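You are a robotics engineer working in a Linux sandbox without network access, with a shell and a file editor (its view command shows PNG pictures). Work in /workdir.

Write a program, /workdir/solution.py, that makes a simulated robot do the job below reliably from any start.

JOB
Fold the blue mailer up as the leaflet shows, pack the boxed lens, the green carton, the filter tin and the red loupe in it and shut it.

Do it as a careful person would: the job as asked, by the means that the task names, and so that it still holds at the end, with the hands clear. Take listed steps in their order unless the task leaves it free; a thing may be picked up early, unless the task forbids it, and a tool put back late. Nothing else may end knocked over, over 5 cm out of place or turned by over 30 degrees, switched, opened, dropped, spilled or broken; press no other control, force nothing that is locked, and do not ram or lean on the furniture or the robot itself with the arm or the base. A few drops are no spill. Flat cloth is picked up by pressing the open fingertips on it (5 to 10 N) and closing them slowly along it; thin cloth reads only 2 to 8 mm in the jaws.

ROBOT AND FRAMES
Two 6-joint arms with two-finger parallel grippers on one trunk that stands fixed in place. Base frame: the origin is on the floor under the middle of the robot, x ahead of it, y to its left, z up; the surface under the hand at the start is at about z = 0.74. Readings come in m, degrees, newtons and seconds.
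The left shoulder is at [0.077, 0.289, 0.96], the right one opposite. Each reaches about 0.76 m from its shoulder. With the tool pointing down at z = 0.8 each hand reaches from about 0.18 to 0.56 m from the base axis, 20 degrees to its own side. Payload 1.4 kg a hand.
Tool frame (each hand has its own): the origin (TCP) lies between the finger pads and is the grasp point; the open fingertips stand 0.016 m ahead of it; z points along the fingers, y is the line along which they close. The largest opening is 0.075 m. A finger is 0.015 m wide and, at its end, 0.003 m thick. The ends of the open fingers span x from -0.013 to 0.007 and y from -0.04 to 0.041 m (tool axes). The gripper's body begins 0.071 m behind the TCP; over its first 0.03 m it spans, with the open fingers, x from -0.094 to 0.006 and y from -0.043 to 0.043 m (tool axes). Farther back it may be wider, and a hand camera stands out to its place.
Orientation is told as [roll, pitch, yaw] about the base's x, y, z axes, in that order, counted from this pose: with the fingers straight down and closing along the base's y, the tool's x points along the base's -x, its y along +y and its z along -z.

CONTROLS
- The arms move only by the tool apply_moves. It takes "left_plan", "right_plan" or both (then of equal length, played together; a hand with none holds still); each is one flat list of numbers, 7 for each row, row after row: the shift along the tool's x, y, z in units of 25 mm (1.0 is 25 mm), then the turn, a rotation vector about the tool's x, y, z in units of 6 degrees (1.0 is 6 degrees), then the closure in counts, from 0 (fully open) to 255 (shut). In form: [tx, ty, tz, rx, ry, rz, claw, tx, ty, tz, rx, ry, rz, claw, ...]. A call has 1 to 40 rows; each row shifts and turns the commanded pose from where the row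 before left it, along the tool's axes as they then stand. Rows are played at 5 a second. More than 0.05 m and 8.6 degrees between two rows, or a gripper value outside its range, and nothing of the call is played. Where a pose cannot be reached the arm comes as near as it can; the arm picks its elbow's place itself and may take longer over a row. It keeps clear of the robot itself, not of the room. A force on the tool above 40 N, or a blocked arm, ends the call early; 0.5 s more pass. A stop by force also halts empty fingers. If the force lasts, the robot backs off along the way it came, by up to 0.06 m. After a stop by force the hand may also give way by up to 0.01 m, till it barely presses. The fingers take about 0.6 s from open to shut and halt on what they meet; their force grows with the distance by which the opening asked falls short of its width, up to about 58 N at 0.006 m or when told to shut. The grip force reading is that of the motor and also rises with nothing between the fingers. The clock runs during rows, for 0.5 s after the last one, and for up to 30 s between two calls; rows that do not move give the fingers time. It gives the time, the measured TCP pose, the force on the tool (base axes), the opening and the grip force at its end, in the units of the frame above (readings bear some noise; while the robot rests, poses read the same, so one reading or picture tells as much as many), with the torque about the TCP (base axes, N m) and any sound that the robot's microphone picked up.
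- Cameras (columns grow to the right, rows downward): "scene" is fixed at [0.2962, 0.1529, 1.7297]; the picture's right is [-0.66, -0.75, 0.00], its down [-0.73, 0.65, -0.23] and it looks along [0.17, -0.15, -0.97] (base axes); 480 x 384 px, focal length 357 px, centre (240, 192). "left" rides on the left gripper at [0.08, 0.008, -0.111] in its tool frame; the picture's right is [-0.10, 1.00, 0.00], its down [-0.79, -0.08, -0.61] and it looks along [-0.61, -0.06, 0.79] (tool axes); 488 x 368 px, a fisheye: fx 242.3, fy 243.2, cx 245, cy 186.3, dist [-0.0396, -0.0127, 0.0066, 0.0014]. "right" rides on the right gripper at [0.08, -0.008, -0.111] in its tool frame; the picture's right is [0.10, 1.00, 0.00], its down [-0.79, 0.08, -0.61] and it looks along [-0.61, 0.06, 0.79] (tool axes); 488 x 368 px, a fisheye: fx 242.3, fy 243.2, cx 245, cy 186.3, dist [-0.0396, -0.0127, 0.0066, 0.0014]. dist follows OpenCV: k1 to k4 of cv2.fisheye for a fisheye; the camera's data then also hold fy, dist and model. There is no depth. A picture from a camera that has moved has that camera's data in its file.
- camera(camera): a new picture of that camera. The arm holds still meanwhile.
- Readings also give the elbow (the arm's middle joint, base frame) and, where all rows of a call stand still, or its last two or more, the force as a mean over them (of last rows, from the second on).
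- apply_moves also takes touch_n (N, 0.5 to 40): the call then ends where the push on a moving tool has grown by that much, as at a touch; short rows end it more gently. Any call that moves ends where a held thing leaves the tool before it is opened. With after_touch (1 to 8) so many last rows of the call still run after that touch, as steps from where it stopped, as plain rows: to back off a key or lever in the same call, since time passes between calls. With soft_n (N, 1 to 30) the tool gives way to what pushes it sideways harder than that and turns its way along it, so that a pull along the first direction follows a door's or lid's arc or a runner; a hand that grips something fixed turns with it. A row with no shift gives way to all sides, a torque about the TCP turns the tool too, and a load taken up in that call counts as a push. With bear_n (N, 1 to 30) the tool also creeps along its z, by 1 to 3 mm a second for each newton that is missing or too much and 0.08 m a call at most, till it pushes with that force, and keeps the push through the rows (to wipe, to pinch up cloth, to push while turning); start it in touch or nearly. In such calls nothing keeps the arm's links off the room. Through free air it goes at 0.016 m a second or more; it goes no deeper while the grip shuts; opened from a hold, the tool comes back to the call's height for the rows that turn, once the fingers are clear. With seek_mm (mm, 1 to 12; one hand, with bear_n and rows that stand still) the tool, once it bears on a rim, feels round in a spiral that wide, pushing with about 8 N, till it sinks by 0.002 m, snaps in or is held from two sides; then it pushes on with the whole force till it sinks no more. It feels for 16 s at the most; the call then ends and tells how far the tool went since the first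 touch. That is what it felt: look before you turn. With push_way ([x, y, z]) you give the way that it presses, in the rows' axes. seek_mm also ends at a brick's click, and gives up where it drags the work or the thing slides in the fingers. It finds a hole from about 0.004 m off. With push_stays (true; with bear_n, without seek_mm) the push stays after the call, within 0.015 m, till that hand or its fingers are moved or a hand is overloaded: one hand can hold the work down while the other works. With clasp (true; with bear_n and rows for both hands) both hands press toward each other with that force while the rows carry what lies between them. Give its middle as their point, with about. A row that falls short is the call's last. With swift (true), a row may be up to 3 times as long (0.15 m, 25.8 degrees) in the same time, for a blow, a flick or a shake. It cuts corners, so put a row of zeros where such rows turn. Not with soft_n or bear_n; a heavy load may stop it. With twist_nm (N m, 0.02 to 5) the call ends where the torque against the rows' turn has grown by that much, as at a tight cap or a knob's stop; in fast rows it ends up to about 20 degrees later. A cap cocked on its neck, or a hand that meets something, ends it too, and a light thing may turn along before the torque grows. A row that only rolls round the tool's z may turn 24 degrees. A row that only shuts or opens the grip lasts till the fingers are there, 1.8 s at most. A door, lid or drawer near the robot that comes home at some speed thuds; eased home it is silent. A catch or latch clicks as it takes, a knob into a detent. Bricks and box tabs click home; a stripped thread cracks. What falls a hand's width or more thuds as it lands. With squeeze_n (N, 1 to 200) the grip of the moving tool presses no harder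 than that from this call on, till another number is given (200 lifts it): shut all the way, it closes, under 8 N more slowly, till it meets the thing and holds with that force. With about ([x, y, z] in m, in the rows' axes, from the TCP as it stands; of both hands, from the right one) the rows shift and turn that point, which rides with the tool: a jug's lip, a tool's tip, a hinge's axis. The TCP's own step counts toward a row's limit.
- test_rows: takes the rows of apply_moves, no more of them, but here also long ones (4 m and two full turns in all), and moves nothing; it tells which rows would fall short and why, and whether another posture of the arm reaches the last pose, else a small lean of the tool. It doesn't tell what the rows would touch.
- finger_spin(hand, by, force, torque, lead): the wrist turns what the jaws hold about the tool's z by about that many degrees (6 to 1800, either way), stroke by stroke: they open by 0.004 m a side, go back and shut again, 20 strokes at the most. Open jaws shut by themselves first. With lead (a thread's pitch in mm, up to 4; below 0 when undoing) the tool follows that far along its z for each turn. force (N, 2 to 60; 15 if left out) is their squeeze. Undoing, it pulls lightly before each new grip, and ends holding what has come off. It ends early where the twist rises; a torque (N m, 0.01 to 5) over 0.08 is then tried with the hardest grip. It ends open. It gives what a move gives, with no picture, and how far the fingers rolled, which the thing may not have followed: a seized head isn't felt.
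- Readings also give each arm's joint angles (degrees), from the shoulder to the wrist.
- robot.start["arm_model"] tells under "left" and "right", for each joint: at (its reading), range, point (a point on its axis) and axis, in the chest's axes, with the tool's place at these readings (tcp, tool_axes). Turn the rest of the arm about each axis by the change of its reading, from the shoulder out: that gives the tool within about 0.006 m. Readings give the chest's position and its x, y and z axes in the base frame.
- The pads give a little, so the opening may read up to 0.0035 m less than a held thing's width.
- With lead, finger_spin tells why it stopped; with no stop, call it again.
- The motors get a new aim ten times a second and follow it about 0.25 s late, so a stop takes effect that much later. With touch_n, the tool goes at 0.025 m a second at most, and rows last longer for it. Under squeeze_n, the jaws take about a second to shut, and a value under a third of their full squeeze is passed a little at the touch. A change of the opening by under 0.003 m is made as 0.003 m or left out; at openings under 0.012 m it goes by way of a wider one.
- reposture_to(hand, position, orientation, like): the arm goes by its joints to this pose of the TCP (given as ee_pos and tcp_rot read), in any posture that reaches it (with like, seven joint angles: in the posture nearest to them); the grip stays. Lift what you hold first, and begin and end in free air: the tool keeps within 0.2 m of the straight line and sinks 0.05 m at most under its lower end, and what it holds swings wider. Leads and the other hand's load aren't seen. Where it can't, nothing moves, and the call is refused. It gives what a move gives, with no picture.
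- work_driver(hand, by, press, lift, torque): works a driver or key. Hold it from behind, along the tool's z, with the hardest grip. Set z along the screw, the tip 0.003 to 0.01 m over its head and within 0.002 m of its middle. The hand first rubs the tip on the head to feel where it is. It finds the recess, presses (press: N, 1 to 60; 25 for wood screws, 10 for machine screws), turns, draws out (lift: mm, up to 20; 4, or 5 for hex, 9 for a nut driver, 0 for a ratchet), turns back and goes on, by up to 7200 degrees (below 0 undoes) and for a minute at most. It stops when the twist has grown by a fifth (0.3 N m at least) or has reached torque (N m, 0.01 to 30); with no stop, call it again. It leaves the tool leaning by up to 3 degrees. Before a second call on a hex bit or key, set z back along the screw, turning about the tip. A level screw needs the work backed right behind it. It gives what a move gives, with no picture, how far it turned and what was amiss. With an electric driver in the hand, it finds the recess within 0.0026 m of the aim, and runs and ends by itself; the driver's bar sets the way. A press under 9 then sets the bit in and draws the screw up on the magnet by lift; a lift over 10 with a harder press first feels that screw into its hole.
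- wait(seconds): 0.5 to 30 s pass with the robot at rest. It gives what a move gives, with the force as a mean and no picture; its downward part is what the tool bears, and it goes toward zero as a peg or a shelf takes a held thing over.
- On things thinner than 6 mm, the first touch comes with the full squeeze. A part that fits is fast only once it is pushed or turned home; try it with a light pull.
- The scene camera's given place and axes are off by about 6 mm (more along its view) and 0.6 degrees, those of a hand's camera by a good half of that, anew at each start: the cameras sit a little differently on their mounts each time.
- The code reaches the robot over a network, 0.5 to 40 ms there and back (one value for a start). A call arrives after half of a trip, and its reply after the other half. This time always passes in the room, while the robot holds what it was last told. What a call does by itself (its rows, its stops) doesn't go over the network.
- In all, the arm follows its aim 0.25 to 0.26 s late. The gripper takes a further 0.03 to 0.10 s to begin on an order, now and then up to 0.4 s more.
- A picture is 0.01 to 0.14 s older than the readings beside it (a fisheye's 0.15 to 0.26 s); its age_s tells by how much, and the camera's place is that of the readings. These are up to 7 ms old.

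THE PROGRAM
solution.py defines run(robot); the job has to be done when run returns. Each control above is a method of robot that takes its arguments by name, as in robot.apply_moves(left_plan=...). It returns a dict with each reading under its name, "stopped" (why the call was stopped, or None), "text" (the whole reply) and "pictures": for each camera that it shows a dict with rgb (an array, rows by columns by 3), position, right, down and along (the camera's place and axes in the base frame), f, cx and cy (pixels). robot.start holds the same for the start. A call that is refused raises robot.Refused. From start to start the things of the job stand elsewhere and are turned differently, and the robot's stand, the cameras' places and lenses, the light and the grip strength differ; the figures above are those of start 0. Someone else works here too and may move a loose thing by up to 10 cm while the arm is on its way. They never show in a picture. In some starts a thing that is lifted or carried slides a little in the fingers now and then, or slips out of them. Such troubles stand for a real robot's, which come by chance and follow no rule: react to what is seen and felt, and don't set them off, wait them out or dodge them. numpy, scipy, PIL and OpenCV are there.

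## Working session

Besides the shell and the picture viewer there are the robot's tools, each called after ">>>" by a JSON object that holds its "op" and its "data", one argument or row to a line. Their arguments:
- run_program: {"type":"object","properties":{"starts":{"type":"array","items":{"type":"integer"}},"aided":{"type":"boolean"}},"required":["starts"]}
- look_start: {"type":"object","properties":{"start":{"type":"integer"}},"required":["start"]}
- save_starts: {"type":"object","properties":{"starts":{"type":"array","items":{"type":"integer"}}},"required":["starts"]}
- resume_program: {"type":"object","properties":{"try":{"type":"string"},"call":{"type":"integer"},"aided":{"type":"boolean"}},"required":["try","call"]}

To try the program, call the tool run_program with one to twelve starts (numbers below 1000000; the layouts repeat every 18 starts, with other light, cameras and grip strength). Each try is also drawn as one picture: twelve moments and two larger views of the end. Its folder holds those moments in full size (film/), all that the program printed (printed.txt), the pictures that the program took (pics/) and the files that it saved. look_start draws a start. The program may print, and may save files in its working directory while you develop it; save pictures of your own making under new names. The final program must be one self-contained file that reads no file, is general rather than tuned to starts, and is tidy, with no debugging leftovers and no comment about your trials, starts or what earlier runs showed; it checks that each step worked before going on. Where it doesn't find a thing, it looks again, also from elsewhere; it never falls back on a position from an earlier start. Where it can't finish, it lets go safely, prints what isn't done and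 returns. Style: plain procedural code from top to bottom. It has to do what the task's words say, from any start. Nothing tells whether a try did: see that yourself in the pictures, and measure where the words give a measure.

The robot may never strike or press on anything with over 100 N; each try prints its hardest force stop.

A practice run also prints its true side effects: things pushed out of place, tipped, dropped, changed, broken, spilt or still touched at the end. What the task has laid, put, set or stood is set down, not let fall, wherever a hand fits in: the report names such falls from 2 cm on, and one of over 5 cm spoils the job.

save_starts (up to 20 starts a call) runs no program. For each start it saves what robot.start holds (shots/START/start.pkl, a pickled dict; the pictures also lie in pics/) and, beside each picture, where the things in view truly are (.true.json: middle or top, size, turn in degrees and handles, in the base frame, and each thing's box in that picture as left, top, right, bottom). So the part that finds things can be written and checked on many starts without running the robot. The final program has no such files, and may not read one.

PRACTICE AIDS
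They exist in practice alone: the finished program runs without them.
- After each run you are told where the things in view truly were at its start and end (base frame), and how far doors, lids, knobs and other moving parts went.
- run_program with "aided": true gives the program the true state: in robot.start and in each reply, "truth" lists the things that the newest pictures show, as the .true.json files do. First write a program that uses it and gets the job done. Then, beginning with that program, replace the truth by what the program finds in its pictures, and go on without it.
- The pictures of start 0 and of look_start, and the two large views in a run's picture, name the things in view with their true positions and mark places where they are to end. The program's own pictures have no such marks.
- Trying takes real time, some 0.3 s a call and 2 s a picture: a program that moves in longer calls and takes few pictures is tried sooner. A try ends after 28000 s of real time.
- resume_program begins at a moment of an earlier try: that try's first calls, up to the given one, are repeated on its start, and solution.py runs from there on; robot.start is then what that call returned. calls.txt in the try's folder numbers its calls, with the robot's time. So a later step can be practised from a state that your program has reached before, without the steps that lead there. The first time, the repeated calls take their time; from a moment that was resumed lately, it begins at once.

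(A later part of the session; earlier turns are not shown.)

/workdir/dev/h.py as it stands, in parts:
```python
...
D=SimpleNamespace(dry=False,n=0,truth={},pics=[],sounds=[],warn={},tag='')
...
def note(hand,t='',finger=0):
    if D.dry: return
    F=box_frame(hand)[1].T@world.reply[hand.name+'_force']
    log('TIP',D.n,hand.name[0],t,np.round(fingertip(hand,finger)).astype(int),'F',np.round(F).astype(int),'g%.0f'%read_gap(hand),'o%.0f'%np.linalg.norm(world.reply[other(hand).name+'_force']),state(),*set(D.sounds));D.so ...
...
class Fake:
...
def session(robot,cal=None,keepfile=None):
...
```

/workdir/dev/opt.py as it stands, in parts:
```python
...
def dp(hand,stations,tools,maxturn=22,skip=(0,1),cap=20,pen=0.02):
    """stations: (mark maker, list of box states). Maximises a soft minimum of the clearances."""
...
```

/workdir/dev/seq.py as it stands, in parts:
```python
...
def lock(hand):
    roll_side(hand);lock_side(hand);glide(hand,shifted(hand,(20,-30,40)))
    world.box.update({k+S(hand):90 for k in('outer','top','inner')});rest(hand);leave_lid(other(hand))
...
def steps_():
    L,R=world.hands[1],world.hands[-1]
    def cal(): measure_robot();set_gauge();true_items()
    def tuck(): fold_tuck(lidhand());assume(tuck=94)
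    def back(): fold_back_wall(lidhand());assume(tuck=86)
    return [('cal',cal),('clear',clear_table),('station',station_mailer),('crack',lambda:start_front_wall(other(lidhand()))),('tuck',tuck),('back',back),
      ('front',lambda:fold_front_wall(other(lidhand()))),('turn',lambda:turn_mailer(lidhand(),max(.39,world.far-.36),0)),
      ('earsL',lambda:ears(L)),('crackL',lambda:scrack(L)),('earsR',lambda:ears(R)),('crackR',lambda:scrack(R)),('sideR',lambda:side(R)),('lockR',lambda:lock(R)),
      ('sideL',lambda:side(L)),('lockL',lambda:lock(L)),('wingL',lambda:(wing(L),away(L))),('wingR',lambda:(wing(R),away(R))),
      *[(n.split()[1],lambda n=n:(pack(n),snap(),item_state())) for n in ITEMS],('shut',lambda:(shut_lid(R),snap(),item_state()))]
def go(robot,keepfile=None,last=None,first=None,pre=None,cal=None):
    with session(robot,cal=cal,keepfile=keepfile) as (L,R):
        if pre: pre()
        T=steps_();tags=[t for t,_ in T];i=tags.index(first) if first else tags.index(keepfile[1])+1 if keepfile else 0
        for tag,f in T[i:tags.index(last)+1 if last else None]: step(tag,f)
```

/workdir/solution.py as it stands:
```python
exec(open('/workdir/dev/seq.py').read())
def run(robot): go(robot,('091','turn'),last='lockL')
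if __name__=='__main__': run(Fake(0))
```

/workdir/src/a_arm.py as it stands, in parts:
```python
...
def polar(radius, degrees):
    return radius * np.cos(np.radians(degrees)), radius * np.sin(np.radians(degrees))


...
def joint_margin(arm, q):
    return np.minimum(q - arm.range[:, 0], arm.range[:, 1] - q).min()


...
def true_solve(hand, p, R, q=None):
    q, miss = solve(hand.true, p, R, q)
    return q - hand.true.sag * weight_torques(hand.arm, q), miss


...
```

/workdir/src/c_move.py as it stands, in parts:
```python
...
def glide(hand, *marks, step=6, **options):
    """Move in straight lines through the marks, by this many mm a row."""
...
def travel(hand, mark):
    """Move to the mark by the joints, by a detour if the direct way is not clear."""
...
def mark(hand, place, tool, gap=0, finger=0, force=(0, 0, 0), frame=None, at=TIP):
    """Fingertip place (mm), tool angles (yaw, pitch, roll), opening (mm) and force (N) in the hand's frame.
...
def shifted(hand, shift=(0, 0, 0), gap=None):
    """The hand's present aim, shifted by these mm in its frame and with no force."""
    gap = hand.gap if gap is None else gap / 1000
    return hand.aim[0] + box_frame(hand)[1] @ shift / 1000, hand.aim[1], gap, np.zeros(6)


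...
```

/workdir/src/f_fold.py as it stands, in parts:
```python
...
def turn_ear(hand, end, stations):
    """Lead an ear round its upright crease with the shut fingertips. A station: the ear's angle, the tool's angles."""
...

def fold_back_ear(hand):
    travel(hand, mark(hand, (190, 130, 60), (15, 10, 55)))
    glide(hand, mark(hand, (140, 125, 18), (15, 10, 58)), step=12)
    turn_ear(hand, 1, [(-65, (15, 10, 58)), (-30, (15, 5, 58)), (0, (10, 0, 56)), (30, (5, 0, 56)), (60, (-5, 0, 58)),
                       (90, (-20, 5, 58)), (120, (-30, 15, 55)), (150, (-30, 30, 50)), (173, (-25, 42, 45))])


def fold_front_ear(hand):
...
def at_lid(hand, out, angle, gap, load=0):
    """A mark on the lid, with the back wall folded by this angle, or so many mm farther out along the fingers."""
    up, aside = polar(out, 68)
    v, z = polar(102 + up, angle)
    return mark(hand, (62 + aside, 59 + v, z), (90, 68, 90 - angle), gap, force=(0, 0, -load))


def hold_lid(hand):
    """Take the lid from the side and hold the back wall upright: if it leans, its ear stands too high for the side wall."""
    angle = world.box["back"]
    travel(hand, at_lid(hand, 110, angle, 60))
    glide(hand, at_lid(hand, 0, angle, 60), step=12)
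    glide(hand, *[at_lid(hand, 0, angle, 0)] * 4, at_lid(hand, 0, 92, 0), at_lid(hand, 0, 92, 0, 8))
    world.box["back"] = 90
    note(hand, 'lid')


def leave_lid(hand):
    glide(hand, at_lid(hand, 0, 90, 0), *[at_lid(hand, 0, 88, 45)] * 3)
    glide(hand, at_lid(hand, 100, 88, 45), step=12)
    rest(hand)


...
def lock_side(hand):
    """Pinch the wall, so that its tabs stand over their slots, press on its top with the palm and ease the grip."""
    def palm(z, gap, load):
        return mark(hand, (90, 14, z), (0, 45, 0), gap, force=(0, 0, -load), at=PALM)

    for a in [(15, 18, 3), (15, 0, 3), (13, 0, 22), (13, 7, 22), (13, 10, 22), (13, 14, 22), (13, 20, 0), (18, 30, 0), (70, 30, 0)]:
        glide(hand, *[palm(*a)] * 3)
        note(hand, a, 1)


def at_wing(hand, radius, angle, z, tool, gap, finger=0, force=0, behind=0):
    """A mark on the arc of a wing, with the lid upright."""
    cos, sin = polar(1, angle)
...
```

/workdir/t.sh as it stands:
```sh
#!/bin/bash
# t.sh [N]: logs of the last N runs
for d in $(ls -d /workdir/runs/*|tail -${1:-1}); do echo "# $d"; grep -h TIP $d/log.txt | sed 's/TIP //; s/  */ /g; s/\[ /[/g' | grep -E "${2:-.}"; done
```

```bash
cd /workdir; cat > /tmp/t.py <<'E'
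exec(open('/workdir/dev/seq.py').read())
with session(Fake(0),keepfile=('091','turn')) as (L,R):
    print(world.box)
    for x in (.39,.42):
      world.box.update(x=x,y=0,yaw=-90)
      for h in (L,R):
        out=[]
        for pl,t in [((190,130,60),(15,10,55)),((190,130,60),(0,10,50)),((170,125,60),(5,10,52)),((140,125,18),(15,10,58)),((140,125,18),(5,10,54)),((101,97,18),(15,10,58)),((101,97,18),(5,10,56)),((120,85,18),(15,5,58)),((128,66,18),(10,0,56))]:
            q,e=true_solve(h,*mark(h,pl,t)[:2]);out.append((round(e*1e3),round(joint_margin(h.arm,q))))
        print(x,h.name,out)
E
python3 /tmp/t.py
```

```text
{'x': np.float64(0.392321417793654), 'y': np.float64(0.009816909210606769), 'yaw': np.float64(-89.66269581398919), 'front': 86.1, 'back': 82.2, 'lid': 0.2, 'tuck': 75.1, 'fearR': -38.6, 'bearR': -17.9, 'outerR': 0.6, 'topR': 0.5, 'innerR': 0.3, 'wingR': 1.0, 'fearL': -38.8, 'bearL': -17.9, 'outerL': 0.0, 'topL': -0.0, 'innerL': -0.0, 'wingL': 0.0}
0.39 left [(0, 11), (0, 39), (0, 37), (0, 29), (0, 35), (0, 30), (0, 34), (0, 31), (0, 33)]
0.39 right [(21, 0), (0, 37), (0, 35), (0, 19), (0, 33), (0, 29), (0, 33), (0, 23), (0, 26)]
0.42 left [(19, 0), (0, 39), (0, 37), (13, 3), (0, 35), (0, 30), (0, 34), (0, 18), (0, 24)]
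0.42 right [(27, 0), (0, 36), (0, 29), (21, 0), (0, 33), (0, 29), (0, 32), (1, 1), (0, 15)]
```

```bash
cd /workdir; cat > /tmp/t.py <<'E'
exec(open('/workdir/dev/opt.py').read())
with session(Fake(0),keepfile=('091','turn')) as (L,R):
    h=R
    world.box.update(x=.41,y=0.01,yaw=-90,front=90)
    q,_=true_solve(L,*mark(L,(30,-59,25),(90,38,0))[:2]);L.q=q;L.gap=0
    def st(a):
        c,s=polar(1,a);return (lambda t:mark(h,(90+38*c+5*s,61-38*s+5*c,18),t),[dict(back=b,bearR=a+25,wingR=w) for b in(76,83,90) for w in(0,)])
    tools=[(y,p,r) for y in range(-30,21,5) for p in (0,5,10,15,22,30,42) for r in (45,50,53,56,59)]
    dp(h,[st(a) for a in(-65,-30,0,30,60,90,120,150,170)],tools,maxturn=18)
E
time python3 /tmp/t.py
```

```text
(10, 0, 45) 3 bearR | (10, 0, 56) 14 bearR | (0, 0, 56) 20 ok | (-5, 5, 56) 20 ok | (-10, 10, 56) 20 ok | (-20, 15, 56) 20 ok | (-25, 22, 56) 20 ok | (-30, 30, 56) 20 fearR | (-25, 42, 56) 15 back | 
real	0m7.476s
user	0m7.625s
sys	0m0.040s
```

```bash
cd /workdir; cat > /tmp/e.py <<'E'
import sys;sys.path.insert(0,'/workdir/dev');from ed import *
F='src/f_fold.py'
fun(F,'fold_back_ear','''
def fold_back_ear(hand):
    travel(hand, mark(hand, (175, 128, 60), (3, 10, 50)))
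    glide(hand, mark(hand, (140, 125, 18), (8, 8, 52)), step=12)
    turn_ear(hand, 1, [(-65, (10, 5, 54)), (-30, (10, 0, 56)), (0, (0, 0, 56)), (30, (-5, 5, 56)), (60, (-10, 10, 56)),
                       (90, (-20, 15, 56)), (120, (-25, 22, 56)), (150, (-30, 30, 54)), (173, (-25, 42, 52))])
''')
sub('dev/seq.py','world.far-.36','world.far-.372')
E
python3 /tmp/e.py; cd /tmp && time python3 /workdir/solution.py
```

```text
  near ('earsL', 'r', 'front') (-8, array([ 30, -59,  25]))
  near ('earsL', 'l', 'bearL') (-2, array([126,  71,  18]))
  near ('earsL', 'l', 'fearL') (-7, array([123, -76,  18]))
  near ('earsL', 'l', 'front') (-1, array([ 53, -51,  18]))
  near ('crackL', 'r', 'front') (-5, array([ 30, -58,  25]))
  near ('earsR', 'l', 'front') (-7, array([ 30, -58,  25]))
  near ('earsR', 'r', 'bearR') (-3, array([126,  71,  18]))
  near ('earsR', 'r', 'fearR') (-7, array([123, -76,  18]))
  near ('earsR', 'r', 'front') (-2, array([ 53, -51,  18]))
  near ('crackR', 'l', 'front') (-7, array([ 30, -58,  25]))
  near ('sideR', 'l', 'wingL') (-10, array([ 62,  64, 101]))
  near ('lockR', 'r', 'tuck') (-14, array([90, 14, 58]))
  near ('lockR', 'r', 'bearR') (-5, array([90, 14, 13]))
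  near ('lockR', 'l', 'wingL') (-6, array([ 62,  59, 102]))
  near ('sideL', 'r', 'wingR') (-8, array([ 62,  55, 102]))
  near ('sideL', 'r', 'lid') (-5, array([ 62,  59, 102]))
  near ('lockL', 'l', 'tuck') (-12, array([90, 14, 58]))
  near ('lockL', 'l', 'bearL') (-5, array([90, 14, 13]))
  near ('lockL', 'r', 'wingR') (-6, array([ 62,  57, 102]))
  near ('lockL', 'r', 'lid') (-5, array([ 62,  59, 102]))
real	0m5.112s
user	0m5.252s
sys	0m0.052s
```

```bash
cd /workdir; cat > /tmp/e.py <<'E'
import sys;sys.path.insert(0,'/workdir/dev');from ed import *
F='src/f_fold.py'
sub(F,"(13, 20, 0), (18, 30, 0), (70, 30, 0)]:","(13, 20, 0), (18, 30, 0)]:")
sub(F,"""        note(hand, a, 1)


def at_wing""","""        note(hand, a, 1)
    glide(hand, shifted(hand, (0, -40, 50)), shifted(hand, (20, -70, 90)), step=12)


def at_wing""")
sub('dev/seq.py','glide(hand,shifted(hand,(20,-30,40)))','pass')
E
python3 /tmp/e.py; cd /tmp && time python3 /workdir/solution.py | grep -E "lock|FAIL"
```

```text
  near ('lockR', 'r', 'tuck') (-11, array([78, 14, 46]))
  near ('lockR', 'r', 'bearR') (-5, array([90, 14, 13]))
  near ('lockR', 'r', 'trunk') (12, array([110, -56, 108]))
  near ('lockR', 'l', 'wingL') (-6, array([ 62,  59, 102]))
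  near ('lockL', 'l', 'tuck') (-12, array([78, 14, 46]))
  near ('lockL', 'l', 'bearL') (-5, array([90, 14, 13]))
  near ('lockL', 'r', 'wingR') (-6, array([ 62,  57, 102]))
  near ('lockL', 'r', 'lid') (-5, array([ 62,  59, 102]))
real	0m7.317s
user	0m7.435s
sys	0m0.076s
```

>>> {"op": "resume_program", "data": {
  "try": "091_start0",
  "call": 305,
  "aided": true
}}

```text
start 0: the program ran to its end; ended at 877 s after 53 calls; force stops 0; side effects: none; picture: runs/092_start0/film.png
truly, at the start (base frame, m): blue mailer middle [0.554, -0.024, 0.741], turned 78.0 degrees; boxed lens middle [0.384, 0.222, 0.753], turned -65.0 degrees; blue mailer inside top [0.55, -0.023, 0.743], turned 78.0 degrees; green carton middle [0.519, 0.338, 0.751], turned 26.0 degrees; filter tin middle [0.403, -0.342, 0.75], turned 164.0 degrees; red loupe middle [0.544, -0.312, 0.754], turned -17.0 degrees; blue mailer right lid wing middle [0.402, 0.113, 0.741], turned to 0.0 degrees (shut 90.0, open 0.0); blue mailer tuck flap middle [0.302, 0.028, 0.741], turned to -0.0 degrees (shut 90.0, open 0.0); blue mailer lid middle [0.383, 0.011, 0.741], turned to -0.0 degrees (shut 90.0, open 0.0); blue mailer right back ear middle [0.492, 0.107, 0.741], turned to 0.0 degrees (shut 90.0, open 0.0); blue mailer left lid wing middle [0.361, -0.09, 0.741], turned to 0.0 degrees (shut 90.0, open 0.0); blue mailer back wall middle [0.467, -0.006, 0.741], turned to -0.0 degrees (shut 90.0, open 0.0); blue mailer left back ear middle [0.446, -0.12, 0.741], turned to 0.0 degrees (shut 90.0, open 0.0); blue mailer right outer wall middle [0.578, 0.096, 0.741], turned to -0.0 degrees (shut 90.0, open 0.0); blue mailer right wall top middle [0.585, 0.128, 0.741], turned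 to 0.0 degrees (shut 90.0, open 0.0); blue mailer right inner wall middle [0.591, 0.159, 0.741], turned to 0.0 degrees (shut 90.0, open 0.0)
truly, at the end (base frame, m): blue mailer middle [0.386, 0.001, 0.741], turned -92.0 degrees; boxed lens middle [0.389, 0.394, 0.753], turned -122.0 degrees; blue mailer inside top [0.39, 0.001, 0.743], turned -92.0 degrees; green carton middle [0.519, 0.338, 0.751], turned 26.0 degrees; filter tin middle [0.373, -0.409, 0.75], turned -66.0 degrees; red loupe middle [0.552, -0.414, 0.754], turned -46.0 degrees; blue mailer left inner wall middle [0.393, 0.187, 0.743], turned to 1.6 degrees (shut 90.0, open 0.0); blue mailer right inner wall middle [0.379, -0.184, 0.753], turned to 10.1 degrees (shut 90.0, open 0.0); blue mailer left wall top middle [0.392, 0.156, 0.742], turned to 0.8 degrees (shut 90.0, open 0.0); blue mailer right wall top middle [0.38, -0.154, 0.743], turned to 7.2 degrees (shut 90.0, open 0.0); blue mailer left front ear middle [0.355, 0.098, 0.771], turned to 77.6 degrees (shut 90.0, open 0.0); blue mailer left outer wall middle [0.391, 0.123, 0.742], turned to 0.2 degrees (shut 90.0, open 0.0); blue mailer right outer wall middle [0.381, -0.122, 0.742], turned to 1.1 degrees (shut 90.0, open 0.0); blue mailer left lid wing middle [0.483, 0.101, 0.853], turned to 0.0 degrees (shut 90.0, open 0.0); blue mailer right front ear middle [0.348, -0.089, 0.771], turned to 86.8 degrees (shut 90.0, open 0.0); blue mailer left back ear middle [0.432, 0.091, 0.776], turned to 86.3 degrees (shut 90.0, open 0.0)
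truly, parts that move: blue mailer right lid wing turns from 90 (shut) to 0 (open) degrees: 0 at the start, 0 to 1 on the way, 1 at the end; blue mailer tuck flap turns from 90 (shut) to 0 (open) degrees: -0 at the start, -0 to 93.9 on the way, 75.2 at the end; blue mailer lid turns from 90 (shut) to 0 (open) degrees: -0 at the start, -13.4 to 11.2 on the way, 0.1 at the end; blue mailer right back ear turns from 90 (shut) to 0 (open) degrees: 0 at the start, -33 to 167.5 on the way, 86.2 at the end; blue mailer left lid wing turns from 90 (shut) to 0 (open) degrees: 0 at the start, 0 to 0.1 on the way, 0 at the end; blue mailer back wall turns from 90 (shut) to 0 (open) degrees: -0 at the start, -0 to 150.9 on the way, 73 at the end; blue mailer left back ear turns from 90 (shut) to 0 (open) degrees: 0 at the start, -33 to 170.7 on the way, 86.3 at the end; blue mailer right outer wall turns from 90 (shut) to 0 (open) degrees: -0 at the start, -0 to 13.9 on the way, 1.1 at the end
```

```bash
cd /workdir; ./t.sh 1
```

```text
# /workdir/runs/092_start0
310 r front [30 -61 21] F [0 -2 12] g2 o1 front=90 back=82 tuck=75 fearR=-39 bearR=-18 fearL=-39 bearL=-18 X=384 Y=3 yaw=-91
313 l ear [61 50 8] F [1 -2 2] g0 o13 back=73 bearL=171
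314 l left [159 -8 83] F [0 0 0] g0 o13 bearL=86
317 l ear [63 -39 12] F [1 1 -1] g0 o13 fearL=150
318 l left [159 -6 83] F [-1 0 0] g0 o13 fearL=78
== keep earsL call 319 
320 r front [30 -60 21] F [5 -1 17] g2 o1 Y=1
324 l 1.5 [213 -32 24] F [9 -1 2] g57 o20 topL=10 innerL=10
325 l crack [208 -33 35] F [7 -2 2] g57 o21 topL=15 innerL=16
== keep crackL call 332 front=86 topL=1 innerL=2
336 l front [40 -57 15] F [0 -1 12] g2 o2 front=90 X=386
339 r ear [51 48 16] F [0 -1 0] g0 o13 bearR=168
340 r left [149 -10 87] F [-1 0 -1] g0 o14 bearR=86
343 r ear [55 -41 17] F [1 3 0] g0 o12 fearR=169
344 r left [150 -10 89] F [1 1 -1] g0 o12 fearR=87
== keep earsR call 345 
346 l front [37 -60 15] F [3 -1 20] g2 o1 
350 r 1.5 [211 -39 31] F [11 0 3] g57 o20 topR=14 innerR=14
351 r crack [173 -37 41] F [1 0 1] g57 o20 outerR=14 topR=22 innerR=26
== keep crackR call 358 front=87 outerR=1 topR=7 innerR=10
FAIL Trouble a pose is out of the left arm's reach | travel:178 < hold_lid:216 < side:19 < <lambda>:34 < step:131 | l:[361. -94. 159.] F[0.3, 0.6, -1.6] q[-13. -2. 120. 53. 91. 1.] r:[374. -88. 167.] F[1.4, 0.0, 0.9] q[-16. -1. 119. 57. 90. 1.] 
```

```bash
cd /workdir; cat > /tmp/t.py <<'E'
exec(open('/workdir/dev/seq.py').read())
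with session(Fake(0),keepfile=('092','crackR')) as (L,R):
    for x in (.385,.41):
      world.box.update(x=x,y=0,yaw=-90)
      for h in (L,R):
       for angle in (70,80,90):
        out=[]
        for pitch,yaw,roll in ((68,90,1),(68,90,0),(60,90,0),(60,80,0),(55,85,0),(50,90,0)):
          o=[]
          for d in (0,85):
            up,aside=polar(d,pitch);v,z=polar(102+up,angle)
            q,e=true_solve(h,*mark(h,(62+aside,59+v,z),(yaw,pitch,roll*(90-angle)),60)[:2]);o.append(-round(e*1e3) if e>1e-3 else round(joint_margin(h.arm,q)))
          out.append(o)
        print(x,h.name,angle,out)
E
python3 /tmp/t.py; cat src/e_start.py
```

```text
0.385 left 70 [[19, 7], [24, 21], [32, 29], [37, 32], [39, 35], [42, 34]]
0.385 left 80 [[22, 21], [24, 21], [32, 29], [38, 32], [39, 36], [42, 37]]
0.385 left 90 [[24, 21], [24, 21], [32, 29], [38, 32], [40, 36], [42, 40]]
0.385 right 70 [[18, 0], [22, 19], [30, 27], [36, 30], [37, 34], [40, 28]]
0.385 right 80 [[20, 19], [22, 19], [30, 27], [36, 30], [38, 34], [40, 32]]
0.385 right 90 [[23, 19], [23, 19], [30, 27], [36, 31], [38, 34], [41, 35]]
0.41 left 70 [[19, -6], [23, 21], [31, 29], [37, 32], [39, 35], [41, 29]]
0.41 left 80 [[21, 21], [24, 21], [32, 29], [37, 32], [39, 35], [42, 33]]
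0.41 left 90 [[24, 21], [24, 21], [32, 29], [37, 32], [39, 36], [42, 37]]
0.41 right 70 [[18, -57], [22, 19], [30, 27], [35, 30], [37, 34], [40, 23]]
0.41 right 80 [[20, 16], [22, 19], [30, 27], [35, 30], [37, 34], [40, 27]]
0.41 right 90 [[22, 19], [22, 19], [30, 27], [36, 30], [37, 34], [40, 31]]
# ---------------------------------------------------------------- measuring the arms

def choose_rest(hand, view):
    """A waiting pose in which the arm leaves the scene camera a view of the work."""
    work = np.array([(x, y, TABLE) for x in np.linspace(0.2, 0.6, 5) for y in np.linspace(-0.27, 0.27, 7)])
    poses = []
    for out in range(15, 76, 15):
        frame = own_frame(hand, 0.06, 0.3 * hand.side, out * hand.side)
        pose = mark(hand, (0, 250, 170), (0, 10, 0), frame=frame)[:2]
        free = sample(free_pixels(view, blocking_balls(hand, true_solve(hand, *pose)[0], 0)), project(view, work), 0)
        poses.append((free.sum() - out / 15, pose))
    hand.rest = max(poses, key=lambda pose: pose[0])[1]


def survey_poses(hand, count):
    """Poses all over the work place from which the hand's camera sees the flat mailer, in a short order."""
    chance, around, poses = np.random.default_rng(1), obstacles(hand), []
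    middle = card_points(world.box).mean(0)
    for _ in range(3000):
        place = chance.uniform((-80, 290, 55), (220, 500, 150))
        tool = chance.uniform((-30, -15, -30), (110, 50, 50))
        pose = mark(hand, place, tool, OPEN, frame=own_frame(hand))
        toward = pose[1].T @ (middle - pose[0]) - [0.08, 0, -0.111]
        if len(poses) < count and toward @ [-0.61, 0, 0.79] > 0.65 * np.linalg.norm(toward):
            q, miss = true_solve(hand, *pose[:2])
            if miss < 1e-4 and joint_margin(hand.arm, q) > 8 and clearance(hand, q, OPEN / 1000, around) > 0.025:
                poses.append((q, pose))
    q, order = hand.q, []
    while poses:
        q, pose = poses.pop(np.argmin([np.linalg.norm((q - pose[0]) * SWEEP) for pose in poses]))
        order.append(pose)
    return order


def fit_camera(view, spread, reaches):
    """How far the camera is off, to judge by the flat mailer's outline."""
    return fit_outline(view, lambda x: (world.box, nudged(view, x)), np.repeat(spread, 3), reaches)


def survey(hand):
    """Pictures of the flat mailer from many poses, each with the camera's pose that it shows."""
    views, lags = [], [FRICTION_BAND] * 6
    for pose in survey_poses(hand, 20):
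        travel(hand, pose)
        glide(hand, pose)
        view = look(hand.name)
        lags.append((solve(hand.arm, *hand.sent, hand.q)[0] - view.q) * hand.trail)
        error, covariance, hits, share = fit_camera(view, (3.0, 10.0), (30, 30, 20, 12, 8, 5, 3, 3))
        log('view', hits, round(share, 2), error)
        if hits > 60 and share > 0.6:
            view.shown = nudged(view, error)
            view.weight = np.linalg.cholesky(np.linalg.inv(covariance + np.diag(np.repeat([0.15, 0.6], 3) ** 2))).T
            views.append(view)
    hand.friction = np.mean(lags, 0)
    rest(hand)
    return views


def calibrate(views):
    """Fit both arms and the mailer's place to the surveys."""
    origin = np.array([world.box["x"], world.box["y"], 0])

    def errors(x):
        turn, shift, rows = rot(Z, x[2]), np.r_[x[:2], 0], []
        for hand, terms in zip(world.hands.values(), x[3:].reshape(2, -1)):
            hand.true = bent_arm(hand.arm, terms)
            for view in views[hand.name]:
                R, t = hand_camera(hand, view)
                off = np.r_[np.degrees(rotvec(turn @ view.shown[0] @ R.T)), (turn @ (view.shown[1] - origin) + origin + shift - t) * 1000]
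                rows.append(view.weight @ off)
        return np.concatenate(rows)

    spread = np.r_[0.012, 0.012, 1, BEND_SPREAD, BEND_SPREAD]
    x = descend(errors, descend(errors, 0 * spread, spread, 2)[0], spread, 2, 2.5)[0]
    misfit = np.median(np.abs(errors(x)))
    log('TIP cal', round(misfit, 2), [len(v) for v in views.values()], x[:3], x[3:9].round(1), x[63:69].round(1))
    for name, change in zip(("x", "y", "yaw"), x):
        world.box[name] += change
    for hand in world.hands.values():
        hand.aim = true_pose(hand, hand.q)
    return misfit


def feel_level(hand):
    """Touch the flat card in a few places to learn at what height the fingertips meet the table."""
    spots = [R @ PANELS[name].rim.mean(0) + t for name, (R, t) in panel_poses(world.box).items() if "top" not in name]
    spots.sort(key=lambda spot: np.hypot(spot[0] - 0.39, spot[1] - 0.06 * hand.side))
    around, heights = obstacles(hand), []
    for spot, tool in zip(spots, itertools.cycle([(0, 15, 35), (40, 35, 0), (0, 15, 10)])):
        frame = own_frame(hand, *spot[:2])
        high, low = (mark(hand, (0, 0, z), tool, force=(0, 0, -load), frame=frame) for z, load in ((35, 0), (2, 5)))
        if len(heights) < 3 and ease(hand, [high], around) > 15:
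            travel(hand, high)
            glide(hand, (*low[:3], high[3]), low)
            heights.append(fingertip(hand, 0, frame)[2] - 3.5)
            glide(hand, high, step=12)
    hand.level += np.median(heights or [0]) / 1000
    log('TIP level', np.round(heights, 1), hand.friction.round(2))
    rest(hand)


def measure_robot():
    """Find the flat mailer, and use its known outline to measure the arms and the cameras."""
    view = look("scene")
    for hand in world.hands.values():
        choose_rest(hand, view)
        rest(hand)
    view = look("scene")
    world.box, share = fit_mailer(view, search_mailer(view, {}), {})
    world.far = find_leaflet(view)
    calibrate({hand.name: survey(hand) for hand in world.hands.values()})
    world.scene_error, _, hits, share = fit_camera(look("scene"), (0.6, 6.0), (8, 5, 3, 2))
    log('TIP scene', world.scene_error.round(1), hits, round(share, 2))
    for hand in world.hands.values():
        feel_level(hand)
```

```bash
cd /workdir; cat > /tmp/e.py <<'E'
import sys;sys.path.insert(0,'/workdir/dev');from ed import *
F='src/f_fold.py'
sub(F,"(90, 68, 90 - angle), gap, force=(0, 0, -load))","(90, 68, 0), gap, force=(0, 0, -load))")
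sub(F,"at_lid(hand, 110, angle, 60))","at_lid(hand, 95, angle, 65))")
sub(F,"at_lid(hand, 0, angle, 60), step=12)","at_lid(hand, 0, angle, 65), step=12)")
sub(F,"at_lid(hand, 100, 88, 45)","at_lid(hand, 95, 88, 45)")
E
python3 /tmp/e.py; cat > solution.py <<'E'
exec(open('/workdir/dev/seq.py').read())
def run(robot): go(robot,last='wingR')
if __name__=='__main__':
    for n in map(int,sys.argv[1:]): print(n);D.warn={};run(Fake(n))
E
cd /tmp && time python3 /workdir/solution.py 0 1 4 | grep -E "^[0-9]|FAIL|trunk|joint|other"; cat /workdir/src/e_tpush.py; nproc
```

```text
0
TIP FAIL Trouble the mailer does not come into place | station_mailer:97 < step:131 |  l:[ 339. -324.  172.] F[-0.1, 0.7, 0.4] q[-16.  -3. 120.  52.  90.  -0.]  r:[ 376. -178.  171.] F[0.5, 0.1, 0.1] q[-15.   0. 116.  57.  93.   0.]
1
TIP FAIL Trouble the mailer does not come into place | station_mailer:97 < step:131 |  l:[ 188. -302.  171.] F[0.0, 0.0, 0.3] q[-16.  -6. 121.  50.  90.  -1.]  r:[640. 109. 172.] F[0.0, -0.5, -0.2] q[-75.  -3. 117.  56.  92.   0.]
4
TIP FAIL Trouble the mailer does not come into place | station_mailer:97 < step:131 |  l:[333. -65. 172.] F[-0.9, -0.7, -0.1] q[-16.   0. 115.  59.  90.   1.]  r:[396. -51. 172.] F[-0.4, -0.2, 0.7] q[-16.  -3. 121.  51.  87.   0.]
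# ---------------------------------------------------------------- sliding the flat mailer into place
# Places on the table are complex numbers here: x + iy.

FRICTION_CENTRE, FRICTION_RADIUS = 0.045j, 0.135
CORNERS = np.array([(side * x + 1j * y) / 1000 for side in (1, -1)
                    for x, y in ((70, 283), (131, 209), (218, 55), (218, -55), (135, -112), (90, -117))])


def make_pushes():
    """Pushes on the edges, in the mailer's frame: the fingertip's way, and the shift and turn that the mailer makes."""
    edges = [(0, 283, -90), (45, 283, -90), (78, 252, 180), (108, 216.5, -108), (131, 188, 180), (145, 82, 180), (195, 55, -90),
             (215, 0, 180), (195, -55, 90), (145, -82, 180), (75, -117, 90), (35, -117, 90)]
    edges += [(-x, y, 180 - inward) for x, y, inward in edges if x]
    ways, shifts, turns = [], [], []
    for (x, y, inward), aside, length in itertools.product(edges, (-20, 0, 20), (0.015, 0.03, 0.05, 0.08, 0.12, 0.17, 0.23)):
        normal, force = np.exp(1j * np.radians([inward, inward + aside]))
        place = (x + 1j * y) / 1000
        moment = (np.conj(place - FRICTION_CENTRE) * force).imag + 1e-6
        pole = FRICTION_CENTRE + 1j * force * FRICTION_RADIUS ** 2 / moment
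        spins = np.exp(1j * np.linspace(0, np.sign(moment) * length / abs(place - pole), 9))
        ways.append([place - 0.018 * normal, *(pole + (place - 0.003 * normal - pole) * spins)])
        shifts.append(pole - pole * spins[-1])
        turns.append(spins[-1])
    return np.array(ways), np.array(shifts), np.array(turns)


def off_station(place, spin):
    """How far the mailer is from lying with its lid to the left or right, in units of what is allowed."""
    x = np.clip(0.39, world.far - 0.36, world.far - 0.24)
    goals = ((x - 0.02j, np.exp(-0.18j)), (x + 0.02j, -np.exp(0.18j)))
    return np.min([np.hypot(np.abs(place - goal) / 0.018, np.angle(spin / facing) / 0.09) for goal, facing in goals], 0)


def plan_pushes():
    """First pushes of the best series that bring the mailer to its station: each is the fingertip's way."""
    ways, shifts, turns = make_pushes()
    place, spin = np.array([world.box["x"] + 1j * world.box["y"]]), np.exp(1j * np.radians([world.box["yaw"]]))
    start, things = place + spin * ways, np.array([x + 1j * y for x, y, _ in world.items.values()])
    far = max(world.far, (place + spin * CORNERS).real.max() + 0.005)
    spent, first, found = np.zeros(1), None, []
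    for _ in range(5):
        tips = place[:, None, None] + spin[:, None, None] * ways[:, ::3]
        place, spin = (place[:, None] + spin[:, None] * shifts).ravel(), np.outer(spin, turns).ravel()
        spent = (spent[:, None] + 1 + 5 * np.abs(ways[:, -1] - ways[:, 1])).ravel()
        first = np.arange(len(ways)) if first is None else np.repeat(first, len(ways))
        tips, corners = tips.reshape(len(place), -1), place[:, None] + spin[:, None] * CORNERS
        reach = np.min([np.abs(tips - 0.06 - 0.3j * side).max(1) for side in (1, -1)], 0)
        allowed = (reach < 0.56) & (tips.real.min(1) > max(world.far - 0.42, 0.2)) & (tips.real.max(1) < world.far - 0.02)
        allowed &= (corners.real.min(1) > 0.15) & (corners.real.max(1) < far)
        allowed &= (place + spin * FRICTION_CENTRE).real > world.far - 0.38
        for thing in things:
            allowed &= np.abs(np.c_[tips, corners] - thing).min(1) > 0.05
        off = off_station(place, spin)
        best = np.argsort(np.where(allowed, spent + off, np.inf))[:min(allowed.sum(), 400)]
        place, spin, spent, first = place[best], spin[best], spent[best], first[best]
        found += zip(spent + 2 * np.maximum(off[best], 0.4), first)
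    return [start[index] for index in dict.fromkeys(index for _, index in sorted(found))]


def push_along(way):
    """Move the shut fingertips along this way on the table. Tells whether an arm could do so."""
    options = []
    for hand in world.hands.values():
        around = obstacles(hand)
        bearing = np.degrees(np.angle(way.mean() - 0.06 - 0.3j * hand.side))
        for turn, pitch in itertools.product((0, 45, -45, 90, -90), (20, 30, 42)):
            marks = [mark(hand, (0, 0, z), (0, pitch, 0), frame=own_frame(hand, tip.real, tip.imag, bearing + turn))
                     for tip, z in [(way[0], 50), *((tip, -1) for tip in way)]]
            raised = [(p + 0.03 * Z, *others) for p, *others in marks[1::3]]
            options.append((min(ease(hand, raised, around), 22) - abs(turn) / 20 - abs(pitch - 25) / 10, hand, marks))
    room, hand, marks = max(options, key=lambda option: option[0])
    if room < 10:
        return False
    travel(hand, marks[0])
    glide(hand, *marks[1:], step=10)
    for _ in range(2):
        lag = (marks[-1][0] - measured_pose(hand)[0]) * [1, 1, 0]
        if np.linalg.norm(lag) > 0.003:
            glide(hand, (hand.aim[0] + lag, *marks[-1][1:]))
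        log('TIP lag', np.round(lag * 1000, 1), np.round(fingertip(hand)[2], 1))
    glide(hand, shifted(hand, (0, 0, 50)), step=15)
    note(hand, 'pushed')
    rest(hand)
    return True


def station_mailer():
    for _ in range(14):
        off = off_station(world.box["x"] + 1j * world.box["y"], np.exp(1j * np.radians(world.box["yaw"])))
        log('TIP off', round(off, 1), *(round(world.box[k], 3) for k in ('x', 'y', 'yaw')))
        if off < 1:
            return
        if not any(map(push_along, plan_pushes()[:20])):
            raise Trouble("no push brings the mailer into place")
        view = look("scene")
        world.box, share = fit_mailer(view, search_mailer(view, {}), {})
    raise Trouble("the mailer does not come into place")
2
real	3m13.948s
user	3m7.088s
sys	0m8.178s
```

>>> {"op": "run_program", "data": {
  "starts": [0,1,4],
  "aided": true
}}

```text
start 0: the program ran to its end; ended at 191 s after 135 calls; force stops 0; side effects: mailer flap is still touched; picture: runs/093_start0/film.png
truly, at the start (base frame, m): blue mailer middle [0.554, -0.024, 0.741], turned 78.0 degrees; boxed lens middle [0.384, 0.222, 0.753], turned -65.0 degrees; blue mailer inside top [0.55, -0.023, 0.743], turned 78.0 degrees; green carton middle [0.519, 0.338, 0.751], turned 26.0 degrees; filter tin middle [0.403, -0.342, 0.75], turned 164.0 degrees; red loupe middle [0.544, -0.312, 0.754], turned -17.0 degrees; blue mailer right lid wing middle [0.402, 0.113, 0.741], turned to 0.0 degrees (shut 90.0, open 0.0); blue mailer tuck flap middle [0.302, 0.028, 0.741], turned to -0.0 degrees (shut 90.0, open 0.0); blue mailer lid middle [0.383, 0.011, 0.741], turned to -0.0 degrees (shut 90.0, open 0.0); blue mailer right back ear middle [0.492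, 0.107, 0.741], turned to 0.0 degrees (shut 90.0, open 0.0); blue mailer left lid wing middle [0.361, -0.09, 0.741], turned to 0.0 degrees (shut 90.0, open 0.0); blue mailer back wall middle [0.467, -0.006, 0.741], turned to -0.0 degrees (shut 90.0, open 0.0); blue mailer left back ear middle [0.446, -0.12, 0.741], turned to 0.0 degrees (shut 90.0, open 0.0); blue mailer right outer wall middle [0.578, 0.096, 0.741], turned to -0.0 degrees (shut 90.0, open 0.0); blue mailer right wall top middle [0.585, 0.128, 0.741], turned to 0.0 degrees (shut 90.0, open 0.0); blue mailer right inner wall middle [0.591, 0.159, 0.741], turned to 0.0 degrees (shut 90.0, open 0.0)
truly, at the end (base frame, m): blue mailer middle [0.554, -0.023, 0.742], turned 78.0 degrees; boxed lens middle [0.384, 0.222, 0.753], turned -65.0 degrees; blue mailer inside top [0.55, -0.023, 0.743], turned 78.0 degrees; green carton middle [0.519, 0.338, 0.751], turned 26.0 degrees; filter tin middle [0.403, -0.342, 0.75], turned 164.0 degrees; red loupe middle [0.544, -0.312, 0.754], turned -17.0 degrees; blue mailer tuck flap middle [0.302, 0.028, 0.741], turned to -0.0 degrees (shut 90.0, open 0.0); blue mailer lid middle [0.383, 0.011, 0.741], turned to -0.0 degrees (shut 90.0, open 0.0); blue mailer right lid wing middle [0.402, 0.113, 0.742], turned to 0.0 degrees (shut 90.0, open 0.0); blue mailer left lid wing middle [0.361, -0.09, 0.741], turned to 0.0 degrees (shut 90.0, open 0.0); blue mailer back wall middle [0.467, -0.006, 0.742], turned to -0.0 degrees (shut 90.0, open 0.0); blue mailer right back ear middle [0.492, 0.108, 0.742], turned to 0.0 degrees (shut 90.0, open 0.0); blue mailer left back ear middle [0.445, -0.12, 0.742], turned to 0.0 degrees (shut 90.0, open 0.0); blue mailer right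 outer wall middle [0.578, 0.097, 0.742], turned to 0.0 degrees (shut 90.0, open 0.0); blue mailer left outer wall middle [0.529, -0.143, 0.742], turned to 0.0 degrees (shut 90.0, open 0.0); blue mailer right wall top middle [0.584, 0.128, 0.742], turned to 0.0 degrees (shut 90.0, open 0.0)
truly, parts that move: blue mailer right lid wing turns from 90 (shut) to 0 (open) degrees: 0 at the start, 0 to 0 on the way, 0 at the end; blue mailer tuck flap turns from 90 (shut) to 0 (open) degrees: -0 at the start, -0 to -0 on the way, -0 at the end; blue mailer lid turns from 90 (shut) to 0 (open) degrees: -0 at the start, -0 to -0 on the way, -0 at the end; blue mailer right back ear turns from 90 (shut) to 0 (open) degrees: 0 at the start, 0 to 0 on the way, 0 at the end; blue mailer left lid wing turns from 90 (shut) to 0 (open) degrees: 0 at the start, 0 to 0 on the way, 0 at the end; blue mailer back wall turns from 90 (shut) to 0 (open) degrees: -0 at the start, -0 to -0 on the way, -0 at the end; blue mailer left back ear turns from 90 (shut) to 0 (open) degrees: 0 at the start, 0 to 0 on the way, 0 at the end; blue mailer right outer wall turns from 90 (shut) to 0 (open) degrees: -0 at the start, -0 to -0 on the way, 0 at the end

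start 1: the program ran to its end; ended at 381 s after 199 calls; force stops 0; side effects: none; picture: runs/093_start1/film.png
truly, at the start (base frame, m): blue mailer middle [0.426, 0.044, 0.741], turned 145.0 degrees; boxed lens middle [0.304, 0.465, 0.753], turned 174.0 degrees; blue mailer inside top [0.424, 0.041, 0.743], turned 145.0 degrees; green carton middle [0.387, 0.293, 0.751], turned -65.0 degrees; filter tin middle [0.238, -0.251, 0.75], turned 77.0 degrees; red loupe middle [0.368, -0.317, 0.754], turned 46.0 degrees; blue mailer right lid wing middle [0.24, -0.039, 0.741], turned to 0.0 degrees (shut 90.0, open 0.0); blue mailer lid middle [0.325, -0.098, 0.741], turned to -0.0 degrees (shut 90.0, open 0.0); blue mailer right back ear middle [0.281, 0.041, 0.741], turned to 0.0 degrees (shut 90.0, open 0.0); blue mailer right wall top middle [0.3, 0.134, 0.741], turned to 0.0 degrees (shut 90.0, open 0.0); blue mailer right inner wall middle [0.274, 0.152, 0.741], turned to 0.0 degrees (shut 90.0, open 0.0); blue mailer tuck flap middle [0.277, -0.165, 0.741], turned to -0.0 degrees (shut 90.0, open 0.0); blue mailer right outer wall middle [0.326, 0.115, 0.741], turned to -0.0 degrees (shut 90.0, open 0.0); blue mailer back wall middle [0.375, -0.028, 0.741], turned to -0.0 degrees (shut 90.0, open 0.0); blue mailer right front ear middle [0.382, 0.182, 0.741], turned to -0.0 degrees (shut 90.0, open 0.0); blue mailer left lid wing middle [0.408, -0.159, 0.741], turned to 0.0 degrees (shut 90.0, open 0.0)
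truly, at the end (base frame, m): blue mailer middle [0.419, 0.002, 0.742], turned 180.0 degrees; boxed lens middle [0.304, 0.465, 0.753], turned 174.0 degrees; green carton middle [0.463, 0.392, 0.751], turned -61.0 degrees; filter tin middle [0.44, -0.408, 0.75], turned 156.0 degrees; red loupe middle [0.382, -0.407, 0.754], turned 154.0 degrees; blue mailer tuck flap middle [0.416, -0.255, 0.741], turned to 0.0 degrees (shut 90.0, open 0.0); blue mailer right lid wing middle [0.314, -0.173, 0.742], turned to 0.0 degrees (shut 90.0, open 0.0); blue mailer lid middle [0.417, -0.172, 0.741], turned to 0.0 degrees (shut 90.0, open 0.0); blue mailer right back ear middle [0.302, -0.084, 0.742], turned to 0.0 degrees (shut 90.0, open 0.0); blue mailer back wall middle [0.418, -0.086, 0.742], turned to 0.0 degrees (shut 90.0, open 0.0); blue mailer left lid wing middle [0.52, -0.174, 0.742], turned to 0.0 degrees (shut 90.0, open 0.0); blue mailer left back ear middle [0.534, -0.085, 0.742], turned to 0.0 degrees (shut 90.0, open 0.0); blue mailer right outer wall middle [0.296, 0.003, 0.742], turned to 0.0 degrees (shut 90.0, open 0.0); blue mailer right wall top middle [0.264, 0.003, 0.742], turned to -0.0 degrees (shut 90.0, open 0.0); blue mailer right inner wall middle [0.232, 0.004, 0.742], turned to 0.0 degrees (shut 90.0, open 0.0); blue mailer left outer wall middle [0.541, 0.001, 0.742], turned to -0.0 degrees (shut 90.0, open 0.0)
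truly, parts that move: blue mailer right lid wing turns from 90 (shut) to 0 (open) degrees: 0 at the start, 0 to 0 on the way, 0 at the end; blue mailer lid turns from 90 (shut) to 0 (open) degrees: -0 at the start, -0 to -0 on the way, 0 at the end; blue mailer right back ear turns from 90 (shut) to 0 (open) degrees: 0 at the start, 0 to 0 on the way, 0 at the end; blue mailer right wall top turns from 90 (shut) to 0 (open) degrees: 0 at the start, -0.1 to 0 on the way, -0 at the end; blue mailer right inner wall turns from 90 (shut) to 0 (open) degrees: 0 at the start, 0 to 0.1 on the way, 0 at the end; blue mailer tuck flap turns from 90 (shut) to 0 (open) degrees: -0 at the start, -0 to -0 on the way, 0 at the end; blue mailer right outer wall turns from 90 (shut) to 0 (open) degrees: -0 at the start, -0 to -0 on the way, 0 at the end; blue mailer back wall turns from 90 (shut) to 0 (open) degrees: -0 at the start, -0 to -0 on the way, 0 at the end

start 4: the program ran to its end; ended at 531 s after 264 calls; force stops 0; side effects: none; picture: runs/093_start4/film.png
truly, at the start (base frame, m): blue mailer middle [0.368, 0.029, 0.741], turned -2.0 degrees; boxed lens middle [0.557, 0.261, 0.753], turned -4.0 degrees; blue mailer inside top [0.368, 0.033, 0.743], turned -2.0 degrees; green carton middle [0.381, 0.359, 0.751], turned -169.0 degrees; filter tin middle [0.271, -0.317, 0.75], turned -48.0 degrees; red loupe middle [0.526, -0.381, 0.754], turned -46.0 degrees; blue mailer lid middle [0.374, 0.204, 0.741], turned to -0.0 degrees (shut 90.0, open 0.0); blue mailer back wall middle [0.371, 0.117, 0.741], turned to -0.0 degrees (shut 90.0, open 0.0); blue mailer left lid wing middle [0.271, 0.209, 0.741], turned to 0.0 degrees (shut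 90.0, open 0.0); blue mailer front wall middle [0.364, -0.058, 0.741], turned to 0.0 degrees (shut 90.0, open 0.0); blue mailer left back ear middle [0.255, 0.12, 0.741], turned to 0.0 degrees (shut 90.0, open 0.0); blue mailer tuck flap middle [0.377, 0.286, 0.741], turned to -0.0 degrees (shut 90.0, open 0.0); blue mailer right lid wing middle [0.478, 0.201, 0.741], turned to 0.0 degrees (shut 90.0, open 0.0); blue mailer right back ear middle [0.487, 0.111, 0.741], turned to 0.0 degrees (shut 90.0, open 0.0); blue mailer right front ear middle [0.48, -0.062, 0.741], turned to -0.0 degrees (shut 90.0, open 0.0); blue mailer left front ear middle [0.248, -0.053, 0.741], turned to -0.0 degrees (shut 90.0, open 0.0)
truly, at the end (base frame, m): blue mailer middle [0.391, -0.007, 0.741], turned -8.0 degrees; boxed lens middle [0.553, 0.41, 0.753], turned 62.0 degrees; blue mailer inside top [0.392, -0.003, 0.743], turned -8.0 degrees; green carton middle [0.377, 0.41, 0.751], turned -28.0 degrees; filter tin middle [0.409, -0.395, 0.75], turned -126.0 degrees; red loupe middle [0.526, -0.381, 0.754], turned -46.0 degrees; blue mailer left lid wing middle [0.296, 0.063, 0.858], turned to 0.1 degrees (shut 90.0, open 0.0); blue mailer front wall middle [0.379, -0.093, 0.749], turned to 15.8 degrees (shut 90.0, open 0.0); blue mailer left back ear middle [0.288, 0.077, 0.769], turned to -26.3 degrees (shut 90.0, open 0.0); blue mailer left front ear middle [0.265, -0.077, 0.749], turned to -0.1 degrees (shut 90.0, open 0.0); blue mailer lid middle [0.399, 0.049, 0.857], turned to -1.0 degrees (shut 90.0, open 0.0); blue mailer right front ear middle [0.495, -0.108, 0.749], turned to 1.0 degrees (shut 90.0, open 0.0); blue mailer tuck flap middle [0.395, 0.025, 0.921],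 turned to 74.9 degrees (shut 90.0, open 0.0); blue mailer back wall middle [0.399, 0.05, 0.771], turned to 91.3 degrees (shut 90.0, open 0.0); blue mailer right lid wing middle [0.501, 0.035, 0.858], turned to 1.3 degrees (shut 90.0, open 0.0); blue mailer left wall top middle [0.238, 0.013, 0.742], turned to -0.3 degrees (shut 90.0, open 0.0)
truly, parts that move: blue mailer lid turns from 90 (shut) to 0 (open) degrees: -0 at the start, -15.7 to 11.6 on the way, -1 at the end; blue mailer back wall turns from 90 (shut) to 0 (open) degrees: -0 at the start, -0 to 153.6 on the way, 91.3 at the end; blue mailer left lid wing turns from 90 (shut) to 0 (open) degrees: 0 at the start, 0 to 0.1 on the way, 0.1 at the end; blue mailer front wall turns from 90 (shut) to 0 (open) degrees: 0 at the start, 0 to 40.7 on the way, 15.8 at the end; blue mailer left back ear turns from 90 (shut) to 0 (open) degrees: 0 at the start, -42 to 0 on the way, -26.3 at the end; blue mailer tuck flap turns from 90 (shut) to 0 (open) degrees: -0 at the start, -0 to 172 on the way, 74.9 at the end; blue mailer right lid wing turns from 90 (shut) to 0 (open) degrees: 0 at the start, 0 to 1.4 on the way, 1.3 at the end; blue mailer right back ear turns from 90 (shut) to 0 (open) degrees: 0 at the start, -42 to 1.4 on the way, -26.3 at the end
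```

```bash
cd /workdir; ./t.sh 3 "keep|FAIL|cal|level|gauge|scene" | cut -c1-330
```

```text
# /workdir/runs/093_start0
cal 0.56 [20, 16] [0.004 0.006 1.126] [-1.8 0.6 0. -0.4 -1.4 -1.3] [1.5 0.3 0.1 -4.8 0.3 -0.8]
scene [-0.1 0.3 1. 3.2 5.2 11.7] 342 1.0
FAIL Trouble a pose is out of the left arm's reach | send:96 < send:83 < glide:109 < feel_level:94 < measure_robot:115 < cal:29 < step:131 | left hand out of reach, approached as far as the arm can: row 8 (row 8: the arm would meet the robot's body; short by 0.011 m and 2.0 degrees) l:[-0. -258. 5.] F[-0.6, 0.1, 7.9] q[46. 30. 1
# /workdir/runs/093_start1
cal 0.47 [20, 20] [-0.011 0.017 1.851] [-2.7 0.4 -0.5 3.4 -3.1 0.9] [1.2 -0.1 0.1 -3.2 -0.6 -3.2]
scene [-0.1 0.4 1.9 16.5 10.8 1.1] 347 1.0
level [-0.9 0.1 -0.4] [0.25 0.57 0.38 0.34 0.42 0.45]
level [0.6 0.2 0.2] [0.27 0.75 0.54 0.4 0.45 0.38]
gauge -5.2 6.3 yaw 1.69 far 0.635
== keep cal call 148 X=426 Y=44 yaw=145
== keep clear call 182 
FAIL Trouble a pose is out of the left arm's reach | send:98 < send:83 < glide:109 < push_along:81 < station_mailer:93 < step:131 | l:[-235. 36. 19.] F[2.0, -2.5, -0.4] q[58. 89. 3. 57. 58. -50.] r:[600. -90. 170.] F[0.2, 0.1, -0.2] q[-76. -2. 118. 57. 91. 4.] X=419 Y=2 yaw=180
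# /workdir/runs/093_start4
cal 0.54 [20, 20] [-0.009 -0.01 -1.852] [2.8 -0.8 0.5 -3.6 2.6 -3.1] [-1.6 0.2 0.1 2. 1.9 0.6]
scene [-0.5 0.3 -1.8 -10.8 2.8 12.1] 322 0.92
level [-1.5 -1.2 -2.3] [0.23 0.7 0.49 0.42 0.42 0.41]
level [-0.9 -1. -2. ] [0.24 0.74 0.47 0.39 0.53 0.47]
gauge -0.8 -9.7 yaw -2.18 far 0.660
== keep cal call 148 X=367 Y=29 yaw=-2
== keep clear call 182 
== keep station call 208 
== keep crack call 223 front=16
== keep tuck call 243 
== keep back call 264 
FAIL Trouble no clear way for the left arm | find_way:171 < travel:179 < hold:5 < fold_front_wall:130 < <lambda>:33 < step:131 | l:[362. -150. 170.] F[1.0, 0.8, -0.2] q[-19. -1. 117. 58. 87. 2.] r:[358. -25. 171.] F[0.5, -0.8, 0.4] q[-15. -2. 117. 52. 88. -2.] 
```

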